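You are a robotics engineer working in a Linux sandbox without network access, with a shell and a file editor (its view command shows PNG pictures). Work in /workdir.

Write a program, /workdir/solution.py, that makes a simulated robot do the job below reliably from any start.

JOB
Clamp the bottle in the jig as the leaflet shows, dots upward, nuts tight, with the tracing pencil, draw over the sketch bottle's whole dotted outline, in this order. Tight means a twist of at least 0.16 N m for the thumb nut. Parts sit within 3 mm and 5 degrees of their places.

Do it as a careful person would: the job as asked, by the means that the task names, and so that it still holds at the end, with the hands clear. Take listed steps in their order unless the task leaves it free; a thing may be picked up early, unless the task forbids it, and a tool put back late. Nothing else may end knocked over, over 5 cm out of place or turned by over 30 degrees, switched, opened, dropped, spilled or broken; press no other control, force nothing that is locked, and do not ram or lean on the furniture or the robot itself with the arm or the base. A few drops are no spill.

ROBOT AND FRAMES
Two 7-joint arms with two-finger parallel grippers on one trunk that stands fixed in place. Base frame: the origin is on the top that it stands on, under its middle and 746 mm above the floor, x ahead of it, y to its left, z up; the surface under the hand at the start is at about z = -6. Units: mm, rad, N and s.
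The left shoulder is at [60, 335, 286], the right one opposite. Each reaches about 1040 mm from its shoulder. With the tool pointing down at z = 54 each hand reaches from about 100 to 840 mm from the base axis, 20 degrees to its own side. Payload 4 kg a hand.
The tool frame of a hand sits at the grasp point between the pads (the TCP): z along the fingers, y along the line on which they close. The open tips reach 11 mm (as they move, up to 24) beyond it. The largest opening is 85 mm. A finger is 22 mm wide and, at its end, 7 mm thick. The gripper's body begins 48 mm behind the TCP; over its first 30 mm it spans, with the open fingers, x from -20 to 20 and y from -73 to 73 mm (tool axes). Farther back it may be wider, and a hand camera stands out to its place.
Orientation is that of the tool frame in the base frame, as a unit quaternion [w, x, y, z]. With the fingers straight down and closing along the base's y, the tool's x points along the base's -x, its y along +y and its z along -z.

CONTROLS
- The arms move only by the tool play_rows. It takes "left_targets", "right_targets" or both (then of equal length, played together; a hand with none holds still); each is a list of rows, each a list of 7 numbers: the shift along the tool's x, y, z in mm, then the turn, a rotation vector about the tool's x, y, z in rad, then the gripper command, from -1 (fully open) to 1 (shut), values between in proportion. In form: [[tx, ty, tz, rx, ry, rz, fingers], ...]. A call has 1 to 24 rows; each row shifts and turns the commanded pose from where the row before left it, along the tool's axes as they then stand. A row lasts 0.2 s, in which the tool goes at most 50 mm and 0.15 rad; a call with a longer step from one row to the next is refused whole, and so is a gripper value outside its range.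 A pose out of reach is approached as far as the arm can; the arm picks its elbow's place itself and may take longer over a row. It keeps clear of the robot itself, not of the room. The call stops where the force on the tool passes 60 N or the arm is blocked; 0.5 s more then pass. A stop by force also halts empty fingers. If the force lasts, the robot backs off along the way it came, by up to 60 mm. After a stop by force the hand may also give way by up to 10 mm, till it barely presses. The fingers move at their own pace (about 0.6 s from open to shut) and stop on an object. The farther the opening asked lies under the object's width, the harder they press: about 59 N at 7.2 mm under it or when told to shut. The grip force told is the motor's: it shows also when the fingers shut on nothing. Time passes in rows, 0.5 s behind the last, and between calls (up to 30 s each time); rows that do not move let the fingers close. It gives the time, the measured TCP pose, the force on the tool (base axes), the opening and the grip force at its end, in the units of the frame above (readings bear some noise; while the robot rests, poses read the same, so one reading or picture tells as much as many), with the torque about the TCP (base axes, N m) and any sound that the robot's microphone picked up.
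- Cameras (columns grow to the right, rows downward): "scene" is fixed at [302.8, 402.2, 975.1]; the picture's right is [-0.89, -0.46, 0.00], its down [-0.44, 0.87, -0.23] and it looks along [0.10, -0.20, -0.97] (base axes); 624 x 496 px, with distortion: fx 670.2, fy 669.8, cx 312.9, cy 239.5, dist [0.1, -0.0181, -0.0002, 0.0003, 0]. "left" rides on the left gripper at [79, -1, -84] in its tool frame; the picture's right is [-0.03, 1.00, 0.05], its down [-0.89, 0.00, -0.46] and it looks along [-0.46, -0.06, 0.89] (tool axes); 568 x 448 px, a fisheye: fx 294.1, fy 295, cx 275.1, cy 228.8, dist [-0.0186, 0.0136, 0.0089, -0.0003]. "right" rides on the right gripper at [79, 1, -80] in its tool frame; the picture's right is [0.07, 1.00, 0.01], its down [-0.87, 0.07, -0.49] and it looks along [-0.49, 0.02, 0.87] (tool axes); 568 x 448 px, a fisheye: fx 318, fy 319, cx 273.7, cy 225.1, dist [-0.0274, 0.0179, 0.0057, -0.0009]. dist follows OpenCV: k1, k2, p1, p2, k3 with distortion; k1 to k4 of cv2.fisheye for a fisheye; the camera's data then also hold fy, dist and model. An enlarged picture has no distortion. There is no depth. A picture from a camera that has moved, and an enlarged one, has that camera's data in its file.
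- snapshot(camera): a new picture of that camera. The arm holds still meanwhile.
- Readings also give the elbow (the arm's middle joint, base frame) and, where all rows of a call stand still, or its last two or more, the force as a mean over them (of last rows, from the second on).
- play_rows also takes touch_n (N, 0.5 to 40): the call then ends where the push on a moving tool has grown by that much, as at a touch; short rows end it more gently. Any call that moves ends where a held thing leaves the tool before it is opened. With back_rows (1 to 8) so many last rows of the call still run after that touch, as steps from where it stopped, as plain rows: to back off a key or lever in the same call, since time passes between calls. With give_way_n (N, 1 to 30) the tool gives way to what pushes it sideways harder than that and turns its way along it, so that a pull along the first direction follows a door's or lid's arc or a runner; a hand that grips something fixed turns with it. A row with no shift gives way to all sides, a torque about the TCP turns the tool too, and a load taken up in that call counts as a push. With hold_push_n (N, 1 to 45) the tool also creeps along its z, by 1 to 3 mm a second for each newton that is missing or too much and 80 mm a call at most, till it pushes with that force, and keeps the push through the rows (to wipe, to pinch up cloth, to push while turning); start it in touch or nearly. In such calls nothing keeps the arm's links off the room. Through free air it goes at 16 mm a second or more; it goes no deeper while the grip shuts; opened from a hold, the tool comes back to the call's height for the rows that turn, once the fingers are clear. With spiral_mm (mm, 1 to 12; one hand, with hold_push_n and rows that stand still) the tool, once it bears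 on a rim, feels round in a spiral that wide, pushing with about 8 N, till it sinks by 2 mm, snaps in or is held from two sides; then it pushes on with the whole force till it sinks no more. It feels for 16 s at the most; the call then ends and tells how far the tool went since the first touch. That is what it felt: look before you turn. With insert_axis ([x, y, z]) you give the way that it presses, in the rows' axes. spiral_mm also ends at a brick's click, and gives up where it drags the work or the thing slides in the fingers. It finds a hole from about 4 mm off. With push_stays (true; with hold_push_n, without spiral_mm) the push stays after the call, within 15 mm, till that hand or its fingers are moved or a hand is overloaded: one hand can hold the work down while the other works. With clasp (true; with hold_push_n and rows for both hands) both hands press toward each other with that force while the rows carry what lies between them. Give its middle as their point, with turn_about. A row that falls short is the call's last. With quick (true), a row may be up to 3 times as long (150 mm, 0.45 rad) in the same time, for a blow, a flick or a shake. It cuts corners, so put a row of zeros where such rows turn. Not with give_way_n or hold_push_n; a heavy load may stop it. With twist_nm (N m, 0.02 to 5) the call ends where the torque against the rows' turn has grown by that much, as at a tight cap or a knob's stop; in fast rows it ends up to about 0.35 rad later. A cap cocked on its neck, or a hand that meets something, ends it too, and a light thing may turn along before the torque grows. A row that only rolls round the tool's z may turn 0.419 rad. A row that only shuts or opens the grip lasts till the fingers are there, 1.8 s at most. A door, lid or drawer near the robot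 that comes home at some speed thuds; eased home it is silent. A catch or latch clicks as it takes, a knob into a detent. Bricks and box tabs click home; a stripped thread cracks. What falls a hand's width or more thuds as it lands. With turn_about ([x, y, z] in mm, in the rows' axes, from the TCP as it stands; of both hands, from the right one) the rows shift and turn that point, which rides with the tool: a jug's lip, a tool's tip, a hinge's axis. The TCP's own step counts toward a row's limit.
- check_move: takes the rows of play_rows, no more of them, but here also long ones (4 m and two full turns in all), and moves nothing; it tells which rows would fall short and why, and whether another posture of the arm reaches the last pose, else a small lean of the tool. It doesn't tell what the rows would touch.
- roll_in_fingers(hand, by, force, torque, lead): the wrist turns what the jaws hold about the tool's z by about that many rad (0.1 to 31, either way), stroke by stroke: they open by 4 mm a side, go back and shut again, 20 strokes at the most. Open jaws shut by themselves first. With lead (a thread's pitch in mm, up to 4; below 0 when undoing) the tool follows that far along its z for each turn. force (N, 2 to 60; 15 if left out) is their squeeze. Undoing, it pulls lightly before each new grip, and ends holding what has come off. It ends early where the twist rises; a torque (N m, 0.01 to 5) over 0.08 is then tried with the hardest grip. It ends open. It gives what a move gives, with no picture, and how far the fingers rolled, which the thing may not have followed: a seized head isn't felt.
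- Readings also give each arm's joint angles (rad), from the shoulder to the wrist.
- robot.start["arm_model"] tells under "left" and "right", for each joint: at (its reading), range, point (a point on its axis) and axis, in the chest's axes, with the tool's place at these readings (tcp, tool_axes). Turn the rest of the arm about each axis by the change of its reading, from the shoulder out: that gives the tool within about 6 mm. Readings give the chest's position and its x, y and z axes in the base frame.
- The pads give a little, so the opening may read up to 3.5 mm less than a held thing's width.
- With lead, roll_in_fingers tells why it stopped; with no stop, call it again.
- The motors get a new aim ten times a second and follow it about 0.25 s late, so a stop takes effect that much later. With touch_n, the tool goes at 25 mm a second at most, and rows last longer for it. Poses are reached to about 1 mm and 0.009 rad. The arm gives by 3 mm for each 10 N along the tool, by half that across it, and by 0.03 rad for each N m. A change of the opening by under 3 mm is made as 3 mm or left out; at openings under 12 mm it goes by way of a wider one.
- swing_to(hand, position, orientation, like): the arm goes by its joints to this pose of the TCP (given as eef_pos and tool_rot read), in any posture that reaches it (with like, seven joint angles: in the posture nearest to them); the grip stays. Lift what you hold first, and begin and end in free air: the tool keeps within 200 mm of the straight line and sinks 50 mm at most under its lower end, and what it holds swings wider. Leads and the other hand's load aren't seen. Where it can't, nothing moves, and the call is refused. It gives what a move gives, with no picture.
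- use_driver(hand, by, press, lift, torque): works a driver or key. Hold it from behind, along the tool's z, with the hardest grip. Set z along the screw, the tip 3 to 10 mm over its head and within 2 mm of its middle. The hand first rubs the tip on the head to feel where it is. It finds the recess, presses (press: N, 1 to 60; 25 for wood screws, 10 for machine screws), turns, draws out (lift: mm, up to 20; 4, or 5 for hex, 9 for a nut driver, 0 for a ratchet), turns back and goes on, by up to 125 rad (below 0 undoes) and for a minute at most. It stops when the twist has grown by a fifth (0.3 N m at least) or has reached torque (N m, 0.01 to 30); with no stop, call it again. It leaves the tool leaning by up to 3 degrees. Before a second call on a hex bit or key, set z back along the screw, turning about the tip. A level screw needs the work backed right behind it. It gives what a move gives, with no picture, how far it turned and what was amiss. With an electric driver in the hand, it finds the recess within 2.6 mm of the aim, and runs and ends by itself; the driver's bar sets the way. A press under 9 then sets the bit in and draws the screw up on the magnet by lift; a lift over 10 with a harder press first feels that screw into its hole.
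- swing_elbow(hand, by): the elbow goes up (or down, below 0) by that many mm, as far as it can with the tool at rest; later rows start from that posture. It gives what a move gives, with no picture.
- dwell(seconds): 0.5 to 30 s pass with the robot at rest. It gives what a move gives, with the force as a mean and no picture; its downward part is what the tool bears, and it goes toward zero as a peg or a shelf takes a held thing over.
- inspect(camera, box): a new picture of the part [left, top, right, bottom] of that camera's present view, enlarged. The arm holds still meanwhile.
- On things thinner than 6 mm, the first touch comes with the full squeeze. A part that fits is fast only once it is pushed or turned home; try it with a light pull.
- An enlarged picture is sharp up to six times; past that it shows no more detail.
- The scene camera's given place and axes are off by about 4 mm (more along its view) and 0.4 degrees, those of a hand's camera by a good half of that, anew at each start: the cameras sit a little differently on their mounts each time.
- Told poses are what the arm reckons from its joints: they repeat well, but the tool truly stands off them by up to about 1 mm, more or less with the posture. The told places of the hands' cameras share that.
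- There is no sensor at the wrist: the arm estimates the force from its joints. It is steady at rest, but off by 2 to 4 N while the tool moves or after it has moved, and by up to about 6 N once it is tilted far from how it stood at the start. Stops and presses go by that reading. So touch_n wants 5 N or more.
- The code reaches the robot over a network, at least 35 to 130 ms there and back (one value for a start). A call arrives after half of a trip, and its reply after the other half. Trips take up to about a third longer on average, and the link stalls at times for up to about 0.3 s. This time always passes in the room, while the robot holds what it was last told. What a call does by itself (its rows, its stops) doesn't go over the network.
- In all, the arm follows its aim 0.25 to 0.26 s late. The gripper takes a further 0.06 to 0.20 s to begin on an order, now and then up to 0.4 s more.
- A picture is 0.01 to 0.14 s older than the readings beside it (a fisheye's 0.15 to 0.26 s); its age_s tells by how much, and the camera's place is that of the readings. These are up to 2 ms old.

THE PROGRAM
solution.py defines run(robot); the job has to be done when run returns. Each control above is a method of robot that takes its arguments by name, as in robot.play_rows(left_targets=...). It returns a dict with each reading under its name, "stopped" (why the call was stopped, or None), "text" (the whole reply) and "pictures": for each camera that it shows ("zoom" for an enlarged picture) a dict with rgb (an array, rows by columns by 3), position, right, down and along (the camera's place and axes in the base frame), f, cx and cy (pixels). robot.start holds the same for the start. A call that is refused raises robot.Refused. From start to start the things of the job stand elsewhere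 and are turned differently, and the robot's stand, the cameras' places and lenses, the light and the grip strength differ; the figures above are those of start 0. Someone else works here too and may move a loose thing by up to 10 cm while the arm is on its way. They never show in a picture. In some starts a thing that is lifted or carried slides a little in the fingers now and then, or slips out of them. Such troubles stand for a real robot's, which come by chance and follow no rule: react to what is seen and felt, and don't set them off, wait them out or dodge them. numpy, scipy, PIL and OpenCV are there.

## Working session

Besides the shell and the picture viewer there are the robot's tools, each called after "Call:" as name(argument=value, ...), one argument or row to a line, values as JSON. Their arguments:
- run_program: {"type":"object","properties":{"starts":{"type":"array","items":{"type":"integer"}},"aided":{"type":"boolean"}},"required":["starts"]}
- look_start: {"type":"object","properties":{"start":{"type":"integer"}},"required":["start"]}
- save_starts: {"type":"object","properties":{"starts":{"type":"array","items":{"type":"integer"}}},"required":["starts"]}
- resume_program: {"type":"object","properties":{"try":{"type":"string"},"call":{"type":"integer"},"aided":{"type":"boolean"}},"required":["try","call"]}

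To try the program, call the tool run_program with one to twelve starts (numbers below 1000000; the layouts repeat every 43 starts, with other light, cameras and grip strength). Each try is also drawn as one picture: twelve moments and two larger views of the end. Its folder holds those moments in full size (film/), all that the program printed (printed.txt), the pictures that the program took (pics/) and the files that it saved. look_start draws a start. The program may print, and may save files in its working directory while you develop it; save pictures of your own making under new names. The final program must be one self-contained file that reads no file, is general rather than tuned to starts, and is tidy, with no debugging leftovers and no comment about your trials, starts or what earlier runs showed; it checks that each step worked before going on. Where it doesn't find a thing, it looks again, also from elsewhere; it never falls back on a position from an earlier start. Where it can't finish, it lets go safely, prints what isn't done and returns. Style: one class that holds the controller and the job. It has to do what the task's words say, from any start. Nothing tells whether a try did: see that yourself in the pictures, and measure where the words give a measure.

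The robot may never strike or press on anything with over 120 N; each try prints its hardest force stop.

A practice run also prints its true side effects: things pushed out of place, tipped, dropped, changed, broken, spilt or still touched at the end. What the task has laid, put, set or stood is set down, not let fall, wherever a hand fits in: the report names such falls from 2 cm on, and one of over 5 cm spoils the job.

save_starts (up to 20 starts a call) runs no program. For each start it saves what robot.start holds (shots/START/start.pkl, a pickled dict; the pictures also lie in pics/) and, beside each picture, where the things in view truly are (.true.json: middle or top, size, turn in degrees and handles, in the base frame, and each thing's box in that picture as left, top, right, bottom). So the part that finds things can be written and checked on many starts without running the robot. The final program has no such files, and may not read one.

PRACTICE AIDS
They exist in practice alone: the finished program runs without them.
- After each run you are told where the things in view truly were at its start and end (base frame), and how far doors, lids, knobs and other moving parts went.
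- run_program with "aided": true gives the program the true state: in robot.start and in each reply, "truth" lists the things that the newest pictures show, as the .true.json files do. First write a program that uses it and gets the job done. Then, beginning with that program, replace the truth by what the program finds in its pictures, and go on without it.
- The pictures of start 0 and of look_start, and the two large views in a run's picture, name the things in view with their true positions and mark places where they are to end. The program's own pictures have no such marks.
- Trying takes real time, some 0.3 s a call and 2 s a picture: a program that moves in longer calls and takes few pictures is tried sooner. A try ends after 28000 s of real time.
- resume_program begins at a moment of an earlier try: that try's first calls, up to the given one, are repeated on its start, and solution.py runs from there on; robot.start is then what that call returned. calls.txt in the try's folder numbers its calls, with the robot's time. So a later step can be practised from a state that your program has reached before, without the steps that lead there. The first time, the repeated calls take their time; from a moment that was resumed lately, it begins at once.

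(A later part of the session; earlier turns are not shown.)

```bash
cd /workdir && cat src/c_fit.py src/d1_dots.py src/f_robot.py
```

```text
# ---------------------------------------------------------------- fitting shapes to pictures

def hidden(points, eye, bodies):
    """Which points the bodies, as (solids, pose) pairs, screen from the eye."""
    screened = np.zeros(len(points), bool)
    for solids, pose in bodies:
        back = inverse(pose)
        local, local_eye = carried(back, points), carried(back, eye)
        for faces in solids:
            start = local @ faces[:, :3].T + faces[:, 3] + 0.15
            slope = (local_eye - local) @ faces[:, :3].T + 1e-9
            cut = -start / slope
            screened |= np.where(slope < 0, cut, 0).max(1).clip(0) < np.where(slope > 0, cut, 1).min(1)
    return screened


def outline(shape, eye):
    """Points and tangents of a shape's edges and of its silhouette from an eye in its own frame."""
    creases = shape["creases"]
    creases = creases[((eye - creases[:, :1]) * creases[:, 2:]).sum(-1).prod(1) < 0]
    points, tangents = [shape["edges"][:, :3], creases[:, 0]], [shape["edges"][:, 3:], creases[:, 1]]
    for frame, height, radius, slope in shape["rounds"]:
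        e = carried(inverse(frame), eye)
        cosine = (radius + slope * (e[2] - height)) / (np.hypot(e[0], e[1]) + 1e-9)
        ok = np.abs(cosine) < 0.98
        for side in (-1, 1):
            angle = np.arctan2(e[1], e[0]) + side * np.arccos(cosine[ok])
            out = np.outer(np.cos(angle), X) + np.outer(np.sin(angle), Y)
            points.append(carried(frame, out * radius[ok, None] + np.outer(height[ok], Z)))
            tangents.append(unit(out * slope[ok, None] + Z) @ frame[:3, :3].T)
    return np.vstack(points), np.vstack(tangents)


def edge_profiles(shape, pose, views, frame, reach, others, steps=15):
    """Contrast across the visible edges of a shape, sampled to reach mm on either side of them.

    Gives, for each edge point, the contrasts, the spacing of the samples in mm, and how far the edge
    moves for each part of a twist in frame.
    """
    found = [(np.zeros((0, 2 * steps + 1)), np.zeros(0), np.zeros((0, 6)))]
    for view in views:
        eye = view["pose"][:3, 3]
        points, tangents = outline(shape, carried(inverse(pose), eye))
        points, tangents = carried(pose, points), tangents @ pose[:3, :3].T
        across = np.cross(tangents, unit(points - eye))
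        ok = in_picture(view, project(view, points), 5) & (norm(across) > 0.2)
        ok[ok] = ~hidden(points[ok], eye, [(shape["solids"], pose), *view["screens"], *others])
        if not ok.any():
            continue
        points, tangents, across = points[ok], tangents[ok], unit(across[ok])
        pixels = project(view, points)
        along = unit(project(view, points + 0.1 * tangents) - pixels)
        per_mm = (project(view, points + 0.1 * across) - pixels) * 10
        per_mm -= along * (per_mm * along).sum(1, keepdims=True)
        scale = np.median(norm(per_mm))
        spacing = max(reach / steps, 0.3 / scale)
        blur = max(1.0, 0.8 * spacing * scale)
        line = pixels[:, None] + per_mm[:, None] * (np.arange(-steps, steps + 1) * spacing)[:, None]
        image = tones(view, blur)
        over, beside = blur * unit(per_mm)[:, None], 1.5 * blur * along[:, None]
        ahead = [sample(image, line + over + k * beside) for k in (-1, 0, 1)]
        behind = [sample(image, line - over + k * beside) for k in (-1, 0, 1)]
        contrast = norm(sum(ahead) - sum(behind)) / 3
        askew = norm(ahead[2] + behind[2] - ahead[0] - behind[0]) / 3
        lever = np.cross(points - frame[:3, 3], across)
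        found.append(((contrast - askew).clip(0), np.full(len(points), spacing),
                      np.hstack([across @ frame[:3, :3], lever @ frame[:3, :3]])))
    return [np.concatenate(part) for part in zip(*found)]


def search_pose(shape, pose, views, frame, spans, others=()):
    """The pose with the strongest edges among all twists in frame that stay within spans."""
    spans = np.asarray(spans, float)
    reach = norm(spans[:3]) + 0.5 * norm(spans[3:]) * shape["radius"]
    contrast, spacing, motion = edge_profiles(shape, pose, views, frame, reach, others, steps=24)
    if len(contrast) < 12:
        return pose
    some = slice(None, None, 1 + len(contrast) // 350)
    merit = np.pad(contrast / (contrast + 0.06), ((0, 0), (1, 1)))[some]
    counts = (25, 25, 25, 11, 11, 11) if np.count_nonzero(spans[:3]) < 3 else (17, 17, 17, 5, 5, 5)
    ranges = [np.linspace(-s, s, n) if s else [0.0] for s, n in zip(spans, counts)]
    twists = np.stack(np.meshgrid(*ranges), -1).reshape(-1, 6)
    cells = (twists @ (motion / spacing[:, None])[some].T + 25.5).astype(int).clip(0, 50)
    return nudged(pose, frame, twists[merit[np.arange(len(merit)), cells].sum(1).argmax()])


def nearest_edges(contrast, spacing):
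    """For each profile the offset in mm of its best peak near the middle, and that peak's contrast."""
    steps = contrast.shape[1] // 2
    left, middle, right = contrast[:, :-2], contrast[:, 1:-1], contrast[:, 2:]
    offsets = np.arange(1 - steps, steps)
    merit = np.where((middle >= left) & (middle > right), middle / (middle + 0.08), 0)
    best = np.arange(len(contrast)), (merit * np.exp(-2 * (offsets / steps) ** 2)).argmax(1)
    bend = np.minimum(left[best] + right[best] - 2 * middle[best], -1e-9)
    fraction = (0.5 * (left[best] - right[best]) / bend).clip(-0.5, 0.5)
    return (offsets[best[1]] + fraction) * spacing, np.where(merit[best] > 0, middle[best], 0)


def refine_pose(shape, pose, views, frame, slack, others=(), reaches=(2.0, 1.2, 1.0)):
    """Least-squares fit to the nearest edges; slack is how much each part of a twist in frame may give.

    Gives the pose and its support: the share of the visible edges that the pictures show, taken
    along the frame's x or y, whichever is less.
    """
    stiffness = 1 / np.maximum(slack, 1e-7) ** 2
    total, support = np.zeros(6), 0.0
    for reach in reaches:
        contrast, spacing, motion = edge_profiles(shape, pose, views, frame, reach, others)
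        if len(contrast) < 12:
            return pose, 0.0
        offset, strength = nearest_edges(contrast, spacing)
        noise = np.maximum(3 * spacing, shape["vague"])
        twist = np.zeros(6)
        for width in (3, 2, 1, 1):
            miss = (offset - motion @ twist) / (width * noise)
            weight = strength ** 2 / (strength ** 2 + 0.04 ** 2) / (1 + miss ** 2) ** 2 / (2 * noise) ** 2
            normal = (motion.T * weight) @ motion + np.diag(stiffness)
            twist = np.linalg.solve(normal, motion.T @ (weight * offset) - stiffness * total)
        pose, total = nudged(pose, frame, twist), total + twist
        met = (np.abs(offset - motion @ twist) < 1.7 * noise) & (strength > 0.035)
        support = min(np.average(met, weights=motion[:, axis] ** 2 + 1e-6) for axis in (0, 1))
    return pose, float(support)


# ---------------------------------------------------------------- the dotted outline

BELLY_RADIUS, SKIN_STEP = 26.0, 0.15
SKIN_GRID = np.stack(np.meshgrid(np.arange(-25, 72, SKIN_STEP), np.arange(-32, 32, SKIN_STEP)), -1)


def bottle_radius(x):
    return np.interp(x, *np.transpose(BOTTLE_BODY[:-2]))


def on_bottle(spots):
    """Points in the bottle's frame for spots on its unrolled skin: mm along it, and mm round it from its top."""
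    along, angle = spots[..., 0], spots[..., 1] / BELLY_RADIUS
    return np.stack([along, bottle_radius(along) * np.sin(angle), bottle_radius(along) * np.cos(angle)], -1)


def unrolled(view, pose):
    """The bottle's upper side, unrolled over SKIN_GRID: its colours as shares of its own white."""
    image = sample(view["rgb"].astype(np.float32), project(view, carried(pose, on_bottle(SKIN_GRID))))
    image = cv2.GaussianBlur(image, (0, 0), 0.2 / SKIN_STEP) + 10
    return image / (cv2.medianBlur((image - 10).astype(np.uint8), int(3 / SKIN_STEP) * 2 + 1) + 10.0)


def blue_dots(skin):
    """The spots of the blue dots on an unrolled skin."""
    blue = cv2.GaussianBlur((skin[..., 2] - skin[..., 0]) * (skin[..., 0] < 0.8), (0, 0), 0.4 / SKIN_STEP)
    peaks = (blue == ndimage.maximum_filter(blue, int(2.4 / SKIN_STEP))) & (blue > max(0.06, 0.25 * blue.max()))
    return SKIN_GRID[peaks]


def closed_loop(spots):
    """The largest chain of spots, in the order of the shortest way round it."""
    apart = norm(spots[:, None] - spots)
    labels = connected_components(apart < 7)[1]
    order, rest = [], list(np.flatnonzero(labels == np.bincount(labels).argmax()))
    while rest:
        order.append(rest.pop(apart[order[-1], rest].argmin() if order else 0))
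    for _, (i, k) in itertools.product(range(5), itertools.combinations(range(len(order)), 2)):
        a, b, c, d = order[i - 1], order[i], order[k - 1], order[k]
        if apart[a, c] + apart[b, d] < apart[a, b] + apart[c, d] - 1e-6:
            order[i:k] = order[i:k][::-1]
    return spots[order]


def lead_tip(view, along):
    """The pixel of the dark point that lies farthest in a direction, before the white bottle."""
    image = cv2.GaussianBlur(view["rgb"].astype(np.float32), (0, 0), 1.5)
    share = (image / np.percentile(image, 70, axis=(0, 1))).max(-1)
    labels, count = ndimage.label(share < 0.5)
    rim = np.concatenate([labels[0], labels[:, 0], labels[:, -1], [0]])
    blobs = [np.argwhere(labels == label)[:, ::-1] for label in np.setdiff1d(np.arange(count + 1), rim)]
    pixels = np.vstack([np.zeros((0, 2)), *[blob for blob in blobs if len(blob) > 60]])
    return pixels[pixels @ along > (pixels @ along).max() - 6].mean(0) if len(pixels) else None


class Trouble(Exception):
    """A step didn't work."""


class SketchingJob:
    """The controller of both arms, and the job that it does with them."""

    def __init__(self, robot):
        self.robot = robot
        self.reading = robot.start
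        self.arms = {hand: arm_description(robot.start, hand) for hand in HANDS}
        self.mounts = {hand: self.arms[hand]["mount"] for hand in HANDS}
        self.grips = dict.fromkeys(HANDS, -1.0)
        self.aims = {hand: self.tool(hand) for hand in HANDS}
        self.trunk = trunk_spheres(self.arms.values())
        self.table = -6.0
        self.poses = {}
        self.held = {}
        self.fitted = []
        self.lost = {}
        self.busy = None

    # ------------------------------------------------------------ readings and moves

    def tool(self, hand):
        pose = shift(*self.reading[hand + "_eef_pos"])
        pose[:3, :3] = Rotation.from_quat(np.roll(self.reading[hand + "_tool_rot"], -1)).as_matrix()
        return pose

    def opening(self, hand):
        return self.reading[hand + "_opening"]

    def force(self, hand):
        return np.array(self.reading[hand + "_wrist_force"])

    def rest(self, seconds=0.5):
        self.reading = self.robot.dwell(seconds=seconds)

    def rows(self, hand, poses):
        steps = [inverse(a) @ b for a, b in zip(poses, poses[1:])]
        return [[*map(float, step[:3, 3]), *map(float, rotation_vector(step)), self.grips[hand]] for step in steps]

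    def play(self, hand, rows, **options):
        self.reading = self.robot.play_rows(**{hand + "_targets": rows}, **options)
        return self.reading["stopped"]

    def follow(self, hand, poses, pressing=False, **options):
        """Plays poses that lie one row apart; gives the reason for a stop, or None.

        Rows count from the arm's last aim, which isn't told. It is reckoned here, and drawn toward the measured
        pose unless the tool is pressing on something.
        """
        for first in range(0, len(poses), 24):
            part = poses[first:first + 24]
            stopped = self.play(hand, self.rows(hand, [self.aims[hand], *part]), **options)
            distance, angle = gap(self.tool(hand), part[-1])
            if stopped or distance > 12 or angle > 0.08:
                self.aims[hand] = self.tool(hand)
                return stopped or "the arm fell short"
            self.aims[hand] = shift(*(0 if pressing else 0.4) * (self.tool(hand) - part[-1])[:3, 3]) @ part[-1]
        return None

    def move(self, hand, goal, step=30.0, turn_step=0.14, **options):
        return self.follow(hand, straight(self.aims[hand], goal, step, turn_step), **options)

    def reaches(self, hand, poses):
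        """Whether the robot says that the hand can go through the poses from where it is."""
        some = [poses[int(i)] for i in np.linspace(len(poses) - 1, 0, min(len(poses), 24))[::-1]]
        reply = self.robot.check_move(**{hand + "_targets": self.rows(hand, [self.aims[hand], *some])})
        return "fall short" not in reply["text"]

    def joints(self, hand):
        return self.reading[hand + "_joint angles"]

    def set_fingers(self, hand, opening):
        self.grips[hand] = float(np.clip(1 - 2 * opening / 85, -1, 1))
        self.play(hand, [[0.0] * 6 + [self.grips[hand]]])

    # ------------------------------------------------------------ pictures

    def view(self, camera, picture):
        """A picture with its camera's pose and the parts of the hand that screen it."""
        view = dict(picture, camera=camera, pose=told_camera_pose(picture), screens=[])
        if camera in HANDS:
            view["tool"] = view["pose"] @ inverse(self.arms[camera]["mount"])
            view["pose"] = view["tool"] @ self.mounts[camera]
            view["screens"] = [(hand_solids(round(self.opening(camera)))[:7], view["tool"])]
        return view

    def lens(self, camera):
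        """The camera's whole field as it stands now, without a new picture."""
        view = self.view(camera, self.robot.start["pictures"][camera])
        if camera in HANDS:
            view["pose"] = self.tool(camera) @ self.mounts[camera]
        return view

    def enlarge_box(self, camera, box):
        return self.view(camera, self.robot.inspect(camera=camera, box=[int(b) for b in box])["pictures"]["zoom"])

    def enlarge(self, camera, points, margin=8.0):
        """An enlarged view of the points with margin mm around them, or None if they are out of sight."""
        lens, points = self.lens(camera), np.atleast_2d(points)
        pixels = project(lens, points)
        pad = max(margin * lens["f"] / norm(points - lens["pose"][:3, 3]).mean(), 10)
        low = np.maximum(pixels.min(0) - pad, 0)
        high = np.minimum(pixels.max(0) + pad, lens["rgb"].shape[1::-1])
        return self.enlarge_box(camera, [*low, *high]) if (high - low).min() >= 16 else None

    def calibrate(self, hand):
        """Finds how the hand's camera really sits, from where it sees the open pads; tells whether it could."""
        pads = pads_shape()
        halves = [pads["skin"][side * pads["skin"][:, 1] > 0] for side in (-1, 1)]
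        views = [dict(self.enlarge(hand, carried(self.tool(hand), half), 11), screens=[]) for half in halves]
        tool = views[0]["tool"]
        frame = tool @ shift(10, 0, -8) @ turn(-0.6 * Y)
        seen = search_pose(pads, tool, views, frame, [7, 7, 12, 0, 0, 0])
        seen = search_pose(pads, seen, views, frame, [2, 2, 3, 0, 0, 0])
        seen, support = refine_pose(pads, seen, views, frame, [5, 5, 5, 0.005, 0.001, 0.005], reaches=(1.2, 0.8, 0.6))
        if support > 0.45:
            self.mounts[hand] = inverse(seen) @ tool @ self.mounts[hand]
        return support > 0.45
```

```bash
cd /workdir && cat src/e_arm.py src/g_plan.py
```

```text
# ---------------------------------------------------------------- the arms' reach and clearance

def arm_description(start, hand):
    """Lengths, limits and senses of an arm, from the model that the robot gives."""
    model = start["arm_model"][hand]
    chest = shift(*start["chest position"])
    chest[:3, :3] = np.transpose(start["chest axes"])
    points = carried(chest, model["point"])
    tool = shift(*start[hand + "_eef_pos"])
    tool[:3, :3] = Rotation.from_quat(np.roll(start[hand + "_tool_rot"], -1)).as_matrix()
    arm = dict(shoulder=np.append(points[0, :2], points[1, 2]), upper=norm(points[3] - points[1]),
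               fore=norm(points[5] - points[3]), hand=norm(tool[:3, 3] - points[5]),
               limits=np.array(model["range"])[:, 1], roll_zero=0.0,
               roll_sense=np.sign(chest[:3, :3] @ model["axis"][6] @ tool[:3, 2]),
               mount=inverse(tool) @ told_camera_pose(start["pictures"][hand]))
    hinge = tool[:3, :3].T @ np.cross(points[5] - points[3], tool[:3, 2])
    arm["roll_zero"] = model["at"][6] + arm["roll_sense"] * np.arctan2(hinge[1], hinge[0])
    return arm


def posture(arm, tool):
    """How the arm stands, elbow up, at a tool pose: its elbow, wrist, last joint and reach to spare in mm."""
    wrist = tool[:3, 3] - arm["hand"] * tool[:3, 2]
    line = wrist - arm["shoulder"]
    upper, fore, span = arm["upper"], arm["fore"], norm(line)
    folded = np.sqrt(upper ** 2 + fore ** 2 + 2 * upper * fore * np.cos(arm["limits"][3]))
    foot = np.clip((upper ** 2 - fore ** 2 + span ** 2) / (2 * span), -upper, upper)
    upward = unit(Z - line * line[2] / span ** 2)
    elbow = arm["shoulder"] + foot * line / span + np.sqrt(upper ** 2 - foot ** 2) * upward
    forearm = unit(wrist - elbow)
    hinge = tool[:3, :3].T @ np.cross(forearm, tool[:3, 2])
    if hinge @ tool[:3, :3].T @ np.cross(upward, line) < 0:
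        hinge = -hinge
    bend = np.arccos(np.clip(forearm @ tool[:3, 2], -1, 1))
    return dict(shoulder=arm["shoulder"], elbow=elbow, wrist=wrist,
                roll=wrapped(arm["roll_zero"] - arm["roll_sense"] * np.arctan2(hinge[1], hinge[0])),
                spare=min(span - folded, upper + fore - span, 300 * (arm["limits"][5] - bend)))


def beads(a, b, radius, spacing=25.0):
    """Spheres (x, y, z, radius) in a row from a to b."""
    centres = np.linspace(a, b, int(norm(np.subtract(b, a)) / spacing) + 2)
    return np.column_stack([centres, np.full(len(centres), radius)])


def trunk_spheres(arms):
    """The robot's own stand: its foot, bracket and mast, and the columns under the shoulders."""
    foot = [beads(p, p + 60 * Z, 15) for p in circle(0 * Z, 42, 16)[:, :3]]
    columns = [beads(arm["shoulder"] * [1, 1, 0], arm["shoulder"], 52) for arm in arms]
    return np.vstack([*foot, *columns, beads((30, 0, 100), (-100, 0, 100), 25),
                      beads((30, 0, 125), (-210, 0, 800), 22)])


HAND_SPHERES = np.vstack([beads((0, -42, -55), (0, 42, -55), 34, 35), beads((0, -14, 2), (0, 14, 2), 23, 35),
                          beads((45, 0, -155), (72, 0, -102), 46, 35)])


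def arm_spheres(arm, tool, elbow):
    """Spheres that hold an arm and its hand."""
    joints = np.array([arm["shoulder"], elbow, *carried(tool, [(0, 0, -arm["hand"]), (0, 0, -90)])])
    links = joints[:-1] + np.arange(0, 1, 0.1)[:, None, None] * np.diff(joints, axis=0)
    return np.block([[links.reshape(-1, 3), np.tile([[60], [56], [54]], (10, 1))],
                     [carried(tool, HAND_SPHERES[:, :3]), HAND_SPHERES[:, 3:]]])


def swept(arm, tools):
    """Spheres that hold the arm at all of the tool poses."""
    return np.vstack([arm_spheres(arm, tool, posture(arm, tool)["elbow"]) for tool in tools])


def spheres_gap(some, others):
    return (cdist(some[:, :3], others[:, :3]) - some[:, 3:] - others[:, 3]).min()


def solid_clearance(solids, pose, spheres):
    """The least distance in mm between convex solids and spheres."""
    if not len(spheres):
        return np.inf
    faces = np.vstack(solids)
    outside = carried(inverse(pose), spheres[:, :3]) @ faces[:, :3].T + faces[:, 3]
    firsts = np.cumsum([0] + [len(solid) for solid in solids[:-1]])
    return (np.maximum.reduceat(outside, firsts, axis=1).min(1) - spheres[:, 3]).min()


def clearance(arm, tool, opening, spheres):
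    """The least distance in mm from the hand and the forearm to the spheres, up to 80."""
    stand = posture(arm, tool)
    centres, radii = spheres[:, :3], spheres[:, 3]

    def from_link(a, b):
        share = ((centres - a) @ (b - a) / norm(b - a) ** 2).clip(0, 1)
        return norm(centres - a - np.outer(share, b - a)) - radii

    near = spheres[from_link(stand["wrist"], tool[:3, 3]) < 180]
    links = [from_link(stand["elbow"], end).min() for end in (stand["wrist"], 0.6 * arm["shoulder"] + 0.4 * stand["elbow"])]
    return min(80.0, min(links) - 48, solid_clearance(hand_solids(round(opening)), tool, near))


def spin_and_lean(tool):
    """A tool's turn split into its yaw and the rotation vector that leans it from straight down."""
    axis = np.cross(-Z, tool[:3, 2])
    lean = unit(axis) * np.arctan2(norm(axis), -tool[2, 2])
    return yaw_of(turn(-lean) @ tool), lean


def sweep(arm, start, goal, roll):
    """Poses, a row apart, that swing the wrist round the shoulder and keep the last joint (now at roll) in range."""
    def coordinates(tool):
        x, y, z = posture(arm, tool)["wrist"] - arm["shoulder"]
        spin, lean = spin_and_lean(tool)
        return np.array([np.arctan2(y, x), np.hypot(x, y), z, spin, *lean])

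    def pose_at(c):
        wrist = arm["shoulder"] + [c[1] * np.cos(c[0]), c[1] * np.sin(c[0]), c[2]]
        return shift(*wrist) @ turn(c[4:]) @ pointing_down(0, 0, -arm["hand"], c[3])

    first = coordinates(start)
    change = coordinates(goal) - first
    needed = change[0] - arm["roll_sense"] * (posture(arm, goal)["roll"] - roll)
    change[3] = needed + wrapped(change[3] - needed)
    coarse = [pose_at(first + change * t) for t in np.linspace(0, 1, 9)]
    count = int(8 * (np.array([gap(a, b) for a, b in zip(coarse, coarse[1:])]) / [42, 0.135]).max()) + 1
    return [pose_at(first + change * t) for t in np.arange(1, count + 1) / count]


def within_reach(arm, tool, spare=15.0):
    """The tool pose, drawn in toward the shoulder if it lies too far out."""
    line = posture(arm, tool)["wrist"] - arm["shoulder"]
    radius = np.sqrt(max((arm["upper"] + arm["fore"] - spare) ** 2 - line[2] ** 2, 0))
    return shift(*unit(line[:2]) * min(0, radius - norm(line[:2]))) @ tool


def at_radius(arm, tool, radius):
    """The tool pose with its wrist at that distance from the shoulder's axis."""
    line = (posture(arm, tool)["wrist"] - arm["shoulder"])[:2]
    return shift(*unit(line) * (radius - norm(line))) @ tool


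def at_height(pose, z):
    return shift(z=z - pose[2, 3]) @ pose


def straight(start, goal, step, turn_step=0.14):
    """Poses, one row apart, on the straight way from start to goal."""
    distance, angle = gap(start, goal)
    count = int(max(distance / step, angle / turn_step)) + 1
    change = inverse(start) @ goal
    return [start @ shift(*(change[:3, 3] * t)) @ turn(rotation_vector(change) * t) for t in np.arange(1, count + 1) / count]


def ways(arm, start, goal, roll, low):
    """Ways up to a height of low or more, round the shoulder and down to a goal: the plain ones, then roundabout ones."""
    def raised(pose, height):
        return within_reach(arm, at_height(pose, max(height, pose[2, 3])))

    def upright(pose):
        return shift(*posture(arm, pose)["wrist"]) @ pointing_down(0, 0, -arm["hand"], spin_and_lean(pose)[0])

    def through(stops):
        rolls = [roll] + [posture(arm, pose)["roll"] for pose in stops[1:]]
        across = [pose for a, b, at in zip(stops, stops[1:], rolls) for pose in sweep(arm, a, b, at)]
        return straight(start, stops[0], 45) + across + straight(stops[-1], goal, 40)

    for height in (low, low + 70, low + 165):
        yield through([raised(start, height), raised(goal, height)])
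    for radius, height in ((480, low), (330, low + 70), (260, low + 165), TUCKED):
        first, last = raised(start, low + 70), raised(goal, low + 70)
        yield through([first, *[at_radius(arm, raised(upright(pose), height), radius) for pose in (first, last)], last])
    chance = np.random.default_rng(0)
    while True:
        first, last = [raised(pose, low + chance.uniform(-100, 200)) for pose in (start, goal)]
        detours = []
        for pose in (first, last):
            pose = nudged(raised(pose, low + chance.uniform(0, 200)), shift(*arm["shoulder"]), [0] * 5 + [chance.normal(0, 0.3)])
            detours.append(within_reach(arm, at_radius(arm, pose @ turn(chance.normal(0, 0.6) * Z), chance.uniform(230, 600))))
        yield through([first, *[pose for pose in detours if chance.random() < 0.6], last])

    # ------------------------------------------------------------ planning and travel

    def kit_spheres(self, without=()):
        """Points on all things that stand on the table, as spheres."""
        points = [carried(pose, SHAPES[name]["skin"]) for name, pose in self.poses.items() if name not in without]
        radii = [8.0 if name == LEAFLET else 0.5 for name in self.poses if name not in without]
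        return np.vstack([self.trunk, *[np.column_stack([p, np.full(len(p), r)]) for p, r in zip(points, radii)]])

    def other_arm(self, hand):
        return arm_spheres(self.arms[other(hand)], self.tool(other(hand)), self.reading[other(hand) + "_elbow"])

    def wall_room(self, stand):
        """How far, in mm, wrist and elbow keep from the walls behind and beside the leaflet, and from the shelf."""
        if LEAFLET not in self.poses:
            return np.inf
        wrist, elbow, shoulder = carried(inverse(self.poses[LEAFLET]), [stand[key] for key in ("wrist", "elbow", "shoulder")])
        side = max(620, shoulder[0] + 40)
        return min(80 - wrist[1], max(170, shoulder[1]) - elbow[1], side - wrist[0], side + 40 - elbow[0],
                   *[max(90 - y, 570 - z, x) for x, y, z in (wrist, elbow)])

    def margin(self, hand, tool, opening, spheres):
        """How comfortable a tool pose is: below 0 it can't be taken, and 30 is as good as any."""
        arm = self.arms[hand]
        stand = posture(arm, tool)
        margin = min(30, stand["spare"] - 4, 80 * (arm["limits"][6] - 0.08 - abs(stand["roll"])), self.wall_room(stand),
                     2 * (carried(tool, HAND_CORNERS)[:, 2].min() - self.table - 8))
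        return margin if margin < 0 else min(margin, 4 * clearance(arm, tool, opening, spheres) - 2)

    def approach_margin(self, hand, tool, opening, spheres, rise):
        """The least margin on the way straight down to a tool pose from rise mm above it."""
        margin = np.inf
        for height in (0, rise / 3, rise):
            margin = min(margin, self.margin(hand, shift(z=height) @ tool, opening, spheres))
            if margin < 0:
                break
        return margin

    def route(self, hand, goal, alone=False, tries=120):
        """Poses, one row apart, on a roomy way to a goal, or None; alone leaves the other arm out of account."""
        arm, start, kit = self.arms[hand], self.aims[hand], self.kit_spheres()
        neighbour = self.other_arm(hand)[:1 if alone else None]
        name, in_hand = self.held.get(hand, (None, None))
        hang = carried(in_hand, SHAPES[name]["skin"])[:, 2].max() if name else 25

        def rooms(tool):
            load = solid_clearance(SHAPES[name]["solids"], tool @ in_hand, np.vstack([kit, neighbour])) if name else 80
            stand = posture(arm, tool)
            return np.array([clearance(arm, tool, self.opening(hand), kit), load, 25 + self.wall_room(stand),
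                             spheres_gap(arm_spheres(arm, tool, stand["elbow"]), neighbour) - 8,
                             10 * stand["spare"], 500 * (arm["limits"][6] - abs(stand["roll"]))])

        ends = [(start, rooms(start) - 2), (goal, rooms(goal) - 2)]
        least, best, best_lack = np.minimum(ends[0][1], 0.4), None, np.inf
        if (ends[1][1] + 2 < least).any():
            return None
        for way in itertools.islice(ways(arm, start, goal, self.joints(hand)[6], self.table + 155 + hang), tries):
            lack = 0
            for tool in way[::-3] + way[-2::-3] + way[-3::-3]:
                wanted = np.minimum(*[room + 0.15 * gap(end, tool)[0] for end, room in ends]).clip(None, 22)
                room = rooms(tool)
                lack = max(lack, *(wanted - room)) if (room >= least).all() else np.inf
                if lack >= best_lack:
                    break
            else:
                best, best_lack = way, lack
            if best_lack < 1:
                break
        return best

    def travel(self, hand, goal):
        """Takes the hand through free air to a goal above the table; the other arm makes way."""
        distance, angle = gap(self.aims[hand], goal)
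        if distance < 15 and angle < 0.15:
            way = straight(self.aims[hand], goal, 30)
        else:
            way = self.route(hand, goal, alone=True)
            if way:
                self.make_way(other(hand), swept(self.arms[hand], [self.aims[hand], *way[::2], goal, shift(z=-90) @ goal]))
            way = way and self.route(hand, goal)
        if not way:
            raise Trouble(f"there is no clear way for the {hand} hand")
        self.drive(hand, way)

    def drive(self, hand, way):
        for first in range(0, len(way), 12):
            stopped = self.follow(hand, way[first:first + 12])
            self.straighten(hand)
            self.check_hold(hand)
            if stopped:
                raise Trouble(f"the {hand} hand was stopped on its way")

    def straighten(self, hand, beyond=60.0):
        """Brings an elbow that has swung aside back up, as the plans expect it."""
        drop = posture(self.arms[hand], self.tool(hand))["elbow"] - self.reading[hand + "_elbow"]
        if norm(drop) > beyond:
            self.reading = self.robot.swing_elbow(hand=hand, by=float(max(drop[2], 10)))

    def waiting_places(self, hand):
        """Poses in which the hand can wait, each with a cost for how much of the work it crowds or hides."""
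        arm, leaflet, kit = self.arms[hand], self.poses[LEAFLET], self.kit_spheres()
        area = carried(leaflet, [(x, y, 20) for x in np.linspace(-420, 440, 16) for y in np.linspace(-420, -10, 8)])
        eye = self.lens("scene")["pose"][:3, 3]
        rays = unit(area - eye)
        for azimuth, (radius, height) in itertools.product(np.linspace(-2.6, 2.6, 27), (TUCKED, (320, 250), (450, 250), (600, 380))):
            x, y = arm["shoulder"][:2] + radius * np.array([np.cos(azimuth), np.sin(azimuth)])
            place = pointing_down(x, y, self.table + height, azimuth)
            if self.wall_room(posture(arm, place)) > 0 and clearance(arm, place, 85, kit) > 30:
                spheres = swept(arm, [place])
                hides = (norm(np.cross(rays[:, None], spheres[:, :3] - eye)) < spheres[:, 3]).any(1).mean()
                yield hides + 2 * np.mean(norm(area[:, :2] - [x, y]) < 240) - min(abs(y), 550) / 1500 + (height + radius) / 2000, place

    def make_way(self, hand, needed, room=55.0):
        """Takes the hand to a waiting place, unless it is well clear of the spheres that the other arm needs."""
        arm, now = self.arms[hand], self.tool(hand)
        if spheres_gap(arm_spheres(arm, now, self.reading[hand + "_elbow"]), needed) >= room:
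            return
        options = [(cost + 0.1 * max(0, room + 15 - spheres_gap(swept(arm, [place]), needed)) + gap(now, place)[0] / 8000, place)
                   for cost, place in self.waiting_places(hand)]
        for _, place in sorted(options, key=lambda option: option[0]):
            if gap(now, place)[0] < 20:
                return
            way = self.route(hand, place, tries=12)
            if way:
                self.drive(hand, way)
                return

    def seats(self, name):
        """The poses that a part may take in the jig, and how far above them its way in begins."""
        crosswise = (np.pi / 2, -np.pi / 2)
        if name in NUTS:
            side = HOLE_OFFSET * NUT_SIDES[name]
            poses, rise = [flat_pose(STUD_X, side, THREAD_TOP, a) for a in np.arange(12) * np.pi / 6], 30
        else:
            poses, rise = {
                BELLY_CHOCK: ([flat_pose(PEG_X, 0, PLATE_TOP, a) for a in crosswise], 45),
                NECK_CHOCK: ([flat_pose(STUD_X, 0, PLATE_TOP, a) for a in crosswise], 95),
                BAR: ([flat_pose(STUD_X, 0, BAR_IN_JIG, a) for a in crosswise], 55),
                BOTTLE: ([shift(z=BOTTLE_IN_JIG)], 75),
                PENCIL: ([flat_pose(33, 0, BOTTLE_IN_JIG + 20, a) for a in np.arange(12) * np.pi / 6], 50),
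            }[name]
        return [self.poses[JIG] @ pose for pose in poses], rise

    def work_margin(self, hand, name, tool, rise, spheres):
        """The least margin of the tool while it sets a thing in the jig or draws with it."""
        opening, further = SHAPES[name]["width"] + 10, []
        if name == PENCIL:
            further = [nudged(tool, self.poses[JIG], [x, y, 0, 0, 0, 0]) for x in (-28, 28) for y in (-18, 18)]
        margin = self.approach_margin(hand, tool, opening, spheres, rise)
        return margin if margin < 0 else min([margin, *[self.margin(hand, pose, opening, spheres) for pose in further]])

    def plan(self, name, pose, places, rise, hands=HANDS):
        """The best way to bring a thing from a pose to one of the places: its merit, hand, grip, gape and place."""
        shape = SHAPES[name]
        around = self.kit_spheres(without=[name, HOLDERS.get(name)])
        beside = self.kit_spheres(without=[name, JIG, *self.fitted])
        best = dict(merit=-np.inf)
        for (cost, grip), hand in itertools.product(shape["grips"], hands):
            cost += 3 * (hand != self.busy)
            if 30 - cost <= best["merit"]:
                continue
            taking, gape = max((self.approach_margin(hand, pose @ grip, shape["width"] + gape, around, 45) * share, gape)
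                               for gape, share in ((20, 1.0), (9, 0.6)))
            for place in places:
                if taking < 0 or taking - cost <= best["merit"]:
                    break
                margin = min(taking, self.work_margin(hand, name, place @ grip, rise, beside))
                if margin >= 0 and margin - cost > best["merit"]:
                    best = dict(merit=margin - cost, hand=hand, grip=grip, gape=gape, place=place)
        return best

    def strokes(self, hand, name):
        """Ways for a hand to turn a nut, the best first: a merit, and tool poses in the jig's frame along the stroke."""
        arm, jig, around = self.arms[hand], self.poses[JIG], self.kit_spheres(without=[JIG, *self.fitted])
        on_nut = shift(STUD_X, HOLE_OFFSET * NUT_SIDES[name], NUT_IN_JIG) @ SHAPES[name]["grips"][0][1]
        middle = -arm["roll_sense"] * posture(arm, jig @ on_nut)["roll"]
        poses = [on_nut @ turn((middle + 0.3 * step) * Z) for step in range(-8, 9)]
        margins = [self.approach_margin(hand, jig @ pose, 36, around, 22) for pose in poses]
        options = [(min(margins[first:first + steps + 1]) - cost - 1.2 * abs(first + steps / 2 - 8), poses[first:first + steps + 1])
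                   for steps, cost in ((8, 0), (4, 9), (2, 18)) for first in range(17 - steps)
                   if min(margins[first:first + steps + 1]) >= 0]
        return sorted(options, key=lambda option: -option[0])

    def holds(self, hand):
        """Poses in which a hand can hold the jig's base down, each with its merit and the spheres that the arm needs."""
        arm, kit = self.arms[hand], self.kit_spheres(without=[JIG])
        for cost, pose in pressing_poses():
            tool = self.poses[JIG] @ pose
            margin = self.approach_margin(hand, tool, 0, kit, HOLD_RISE)
            if margin >= 0:
                yield min(margin, clearance(arm, tool, 0, self.trunk)) - cost, tool, swept(arm, [tool, shift(z=HOLD_RISE) @ tool])

    def plan_screwing(self, name):
        """The best hand and stroke to tighten a nut, and poses, the best first, for the other hand to hold the base."""
        best = dict(merit=-np.inf)
        for hand in sorted(HANDS, key=lambda hand: hand != self.busy):
            arm = self.arms[hand]
            strokes = [option for option in self.strokes(hand, name) if len(option[1]) <= 5 and option[0] > best["merit"] + 8]
            holds = list(self.holds(other(hand))) if strokes else []
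            for turning, stroke in strokes:
                if turning <= best["merit"] + 2:
                    break
                tools = [self.poses[JIG] @ pose for pose in stroke[::2]]
                elbow, aside = posture(arm, tools[0])["elbow"], unit(np.cross(Z, tools[0][:3, 3] - arm["shoulder"]))
                needed = np.vstack([arm_spheres(arm, tool, elbow + swing * aside)
                                    for tool, swing in zip(tools, np.linspace(-50, 50, len(tools)))])
                rooms = [(merit, spheres_gap(spheres, needed), tool) for merit, tool, spheres in holds
                         if norm((tool - tools[0])[:2, 3]) > 70]
                merits = sorted(((min(merit, room) - 30, tool) for merit, room, tool in rooms if room > 10), key=lambda m: -m[0])
                if merits and turning + merits[0][0] > best["merit"]:
                    best = dict(merit=turning + merits[0][0], hand=hand, stroke=stroke,
                                holds=[inverse(self.poses[JIG]) @ tool for _, tool in merits[:40]])
        return best
```

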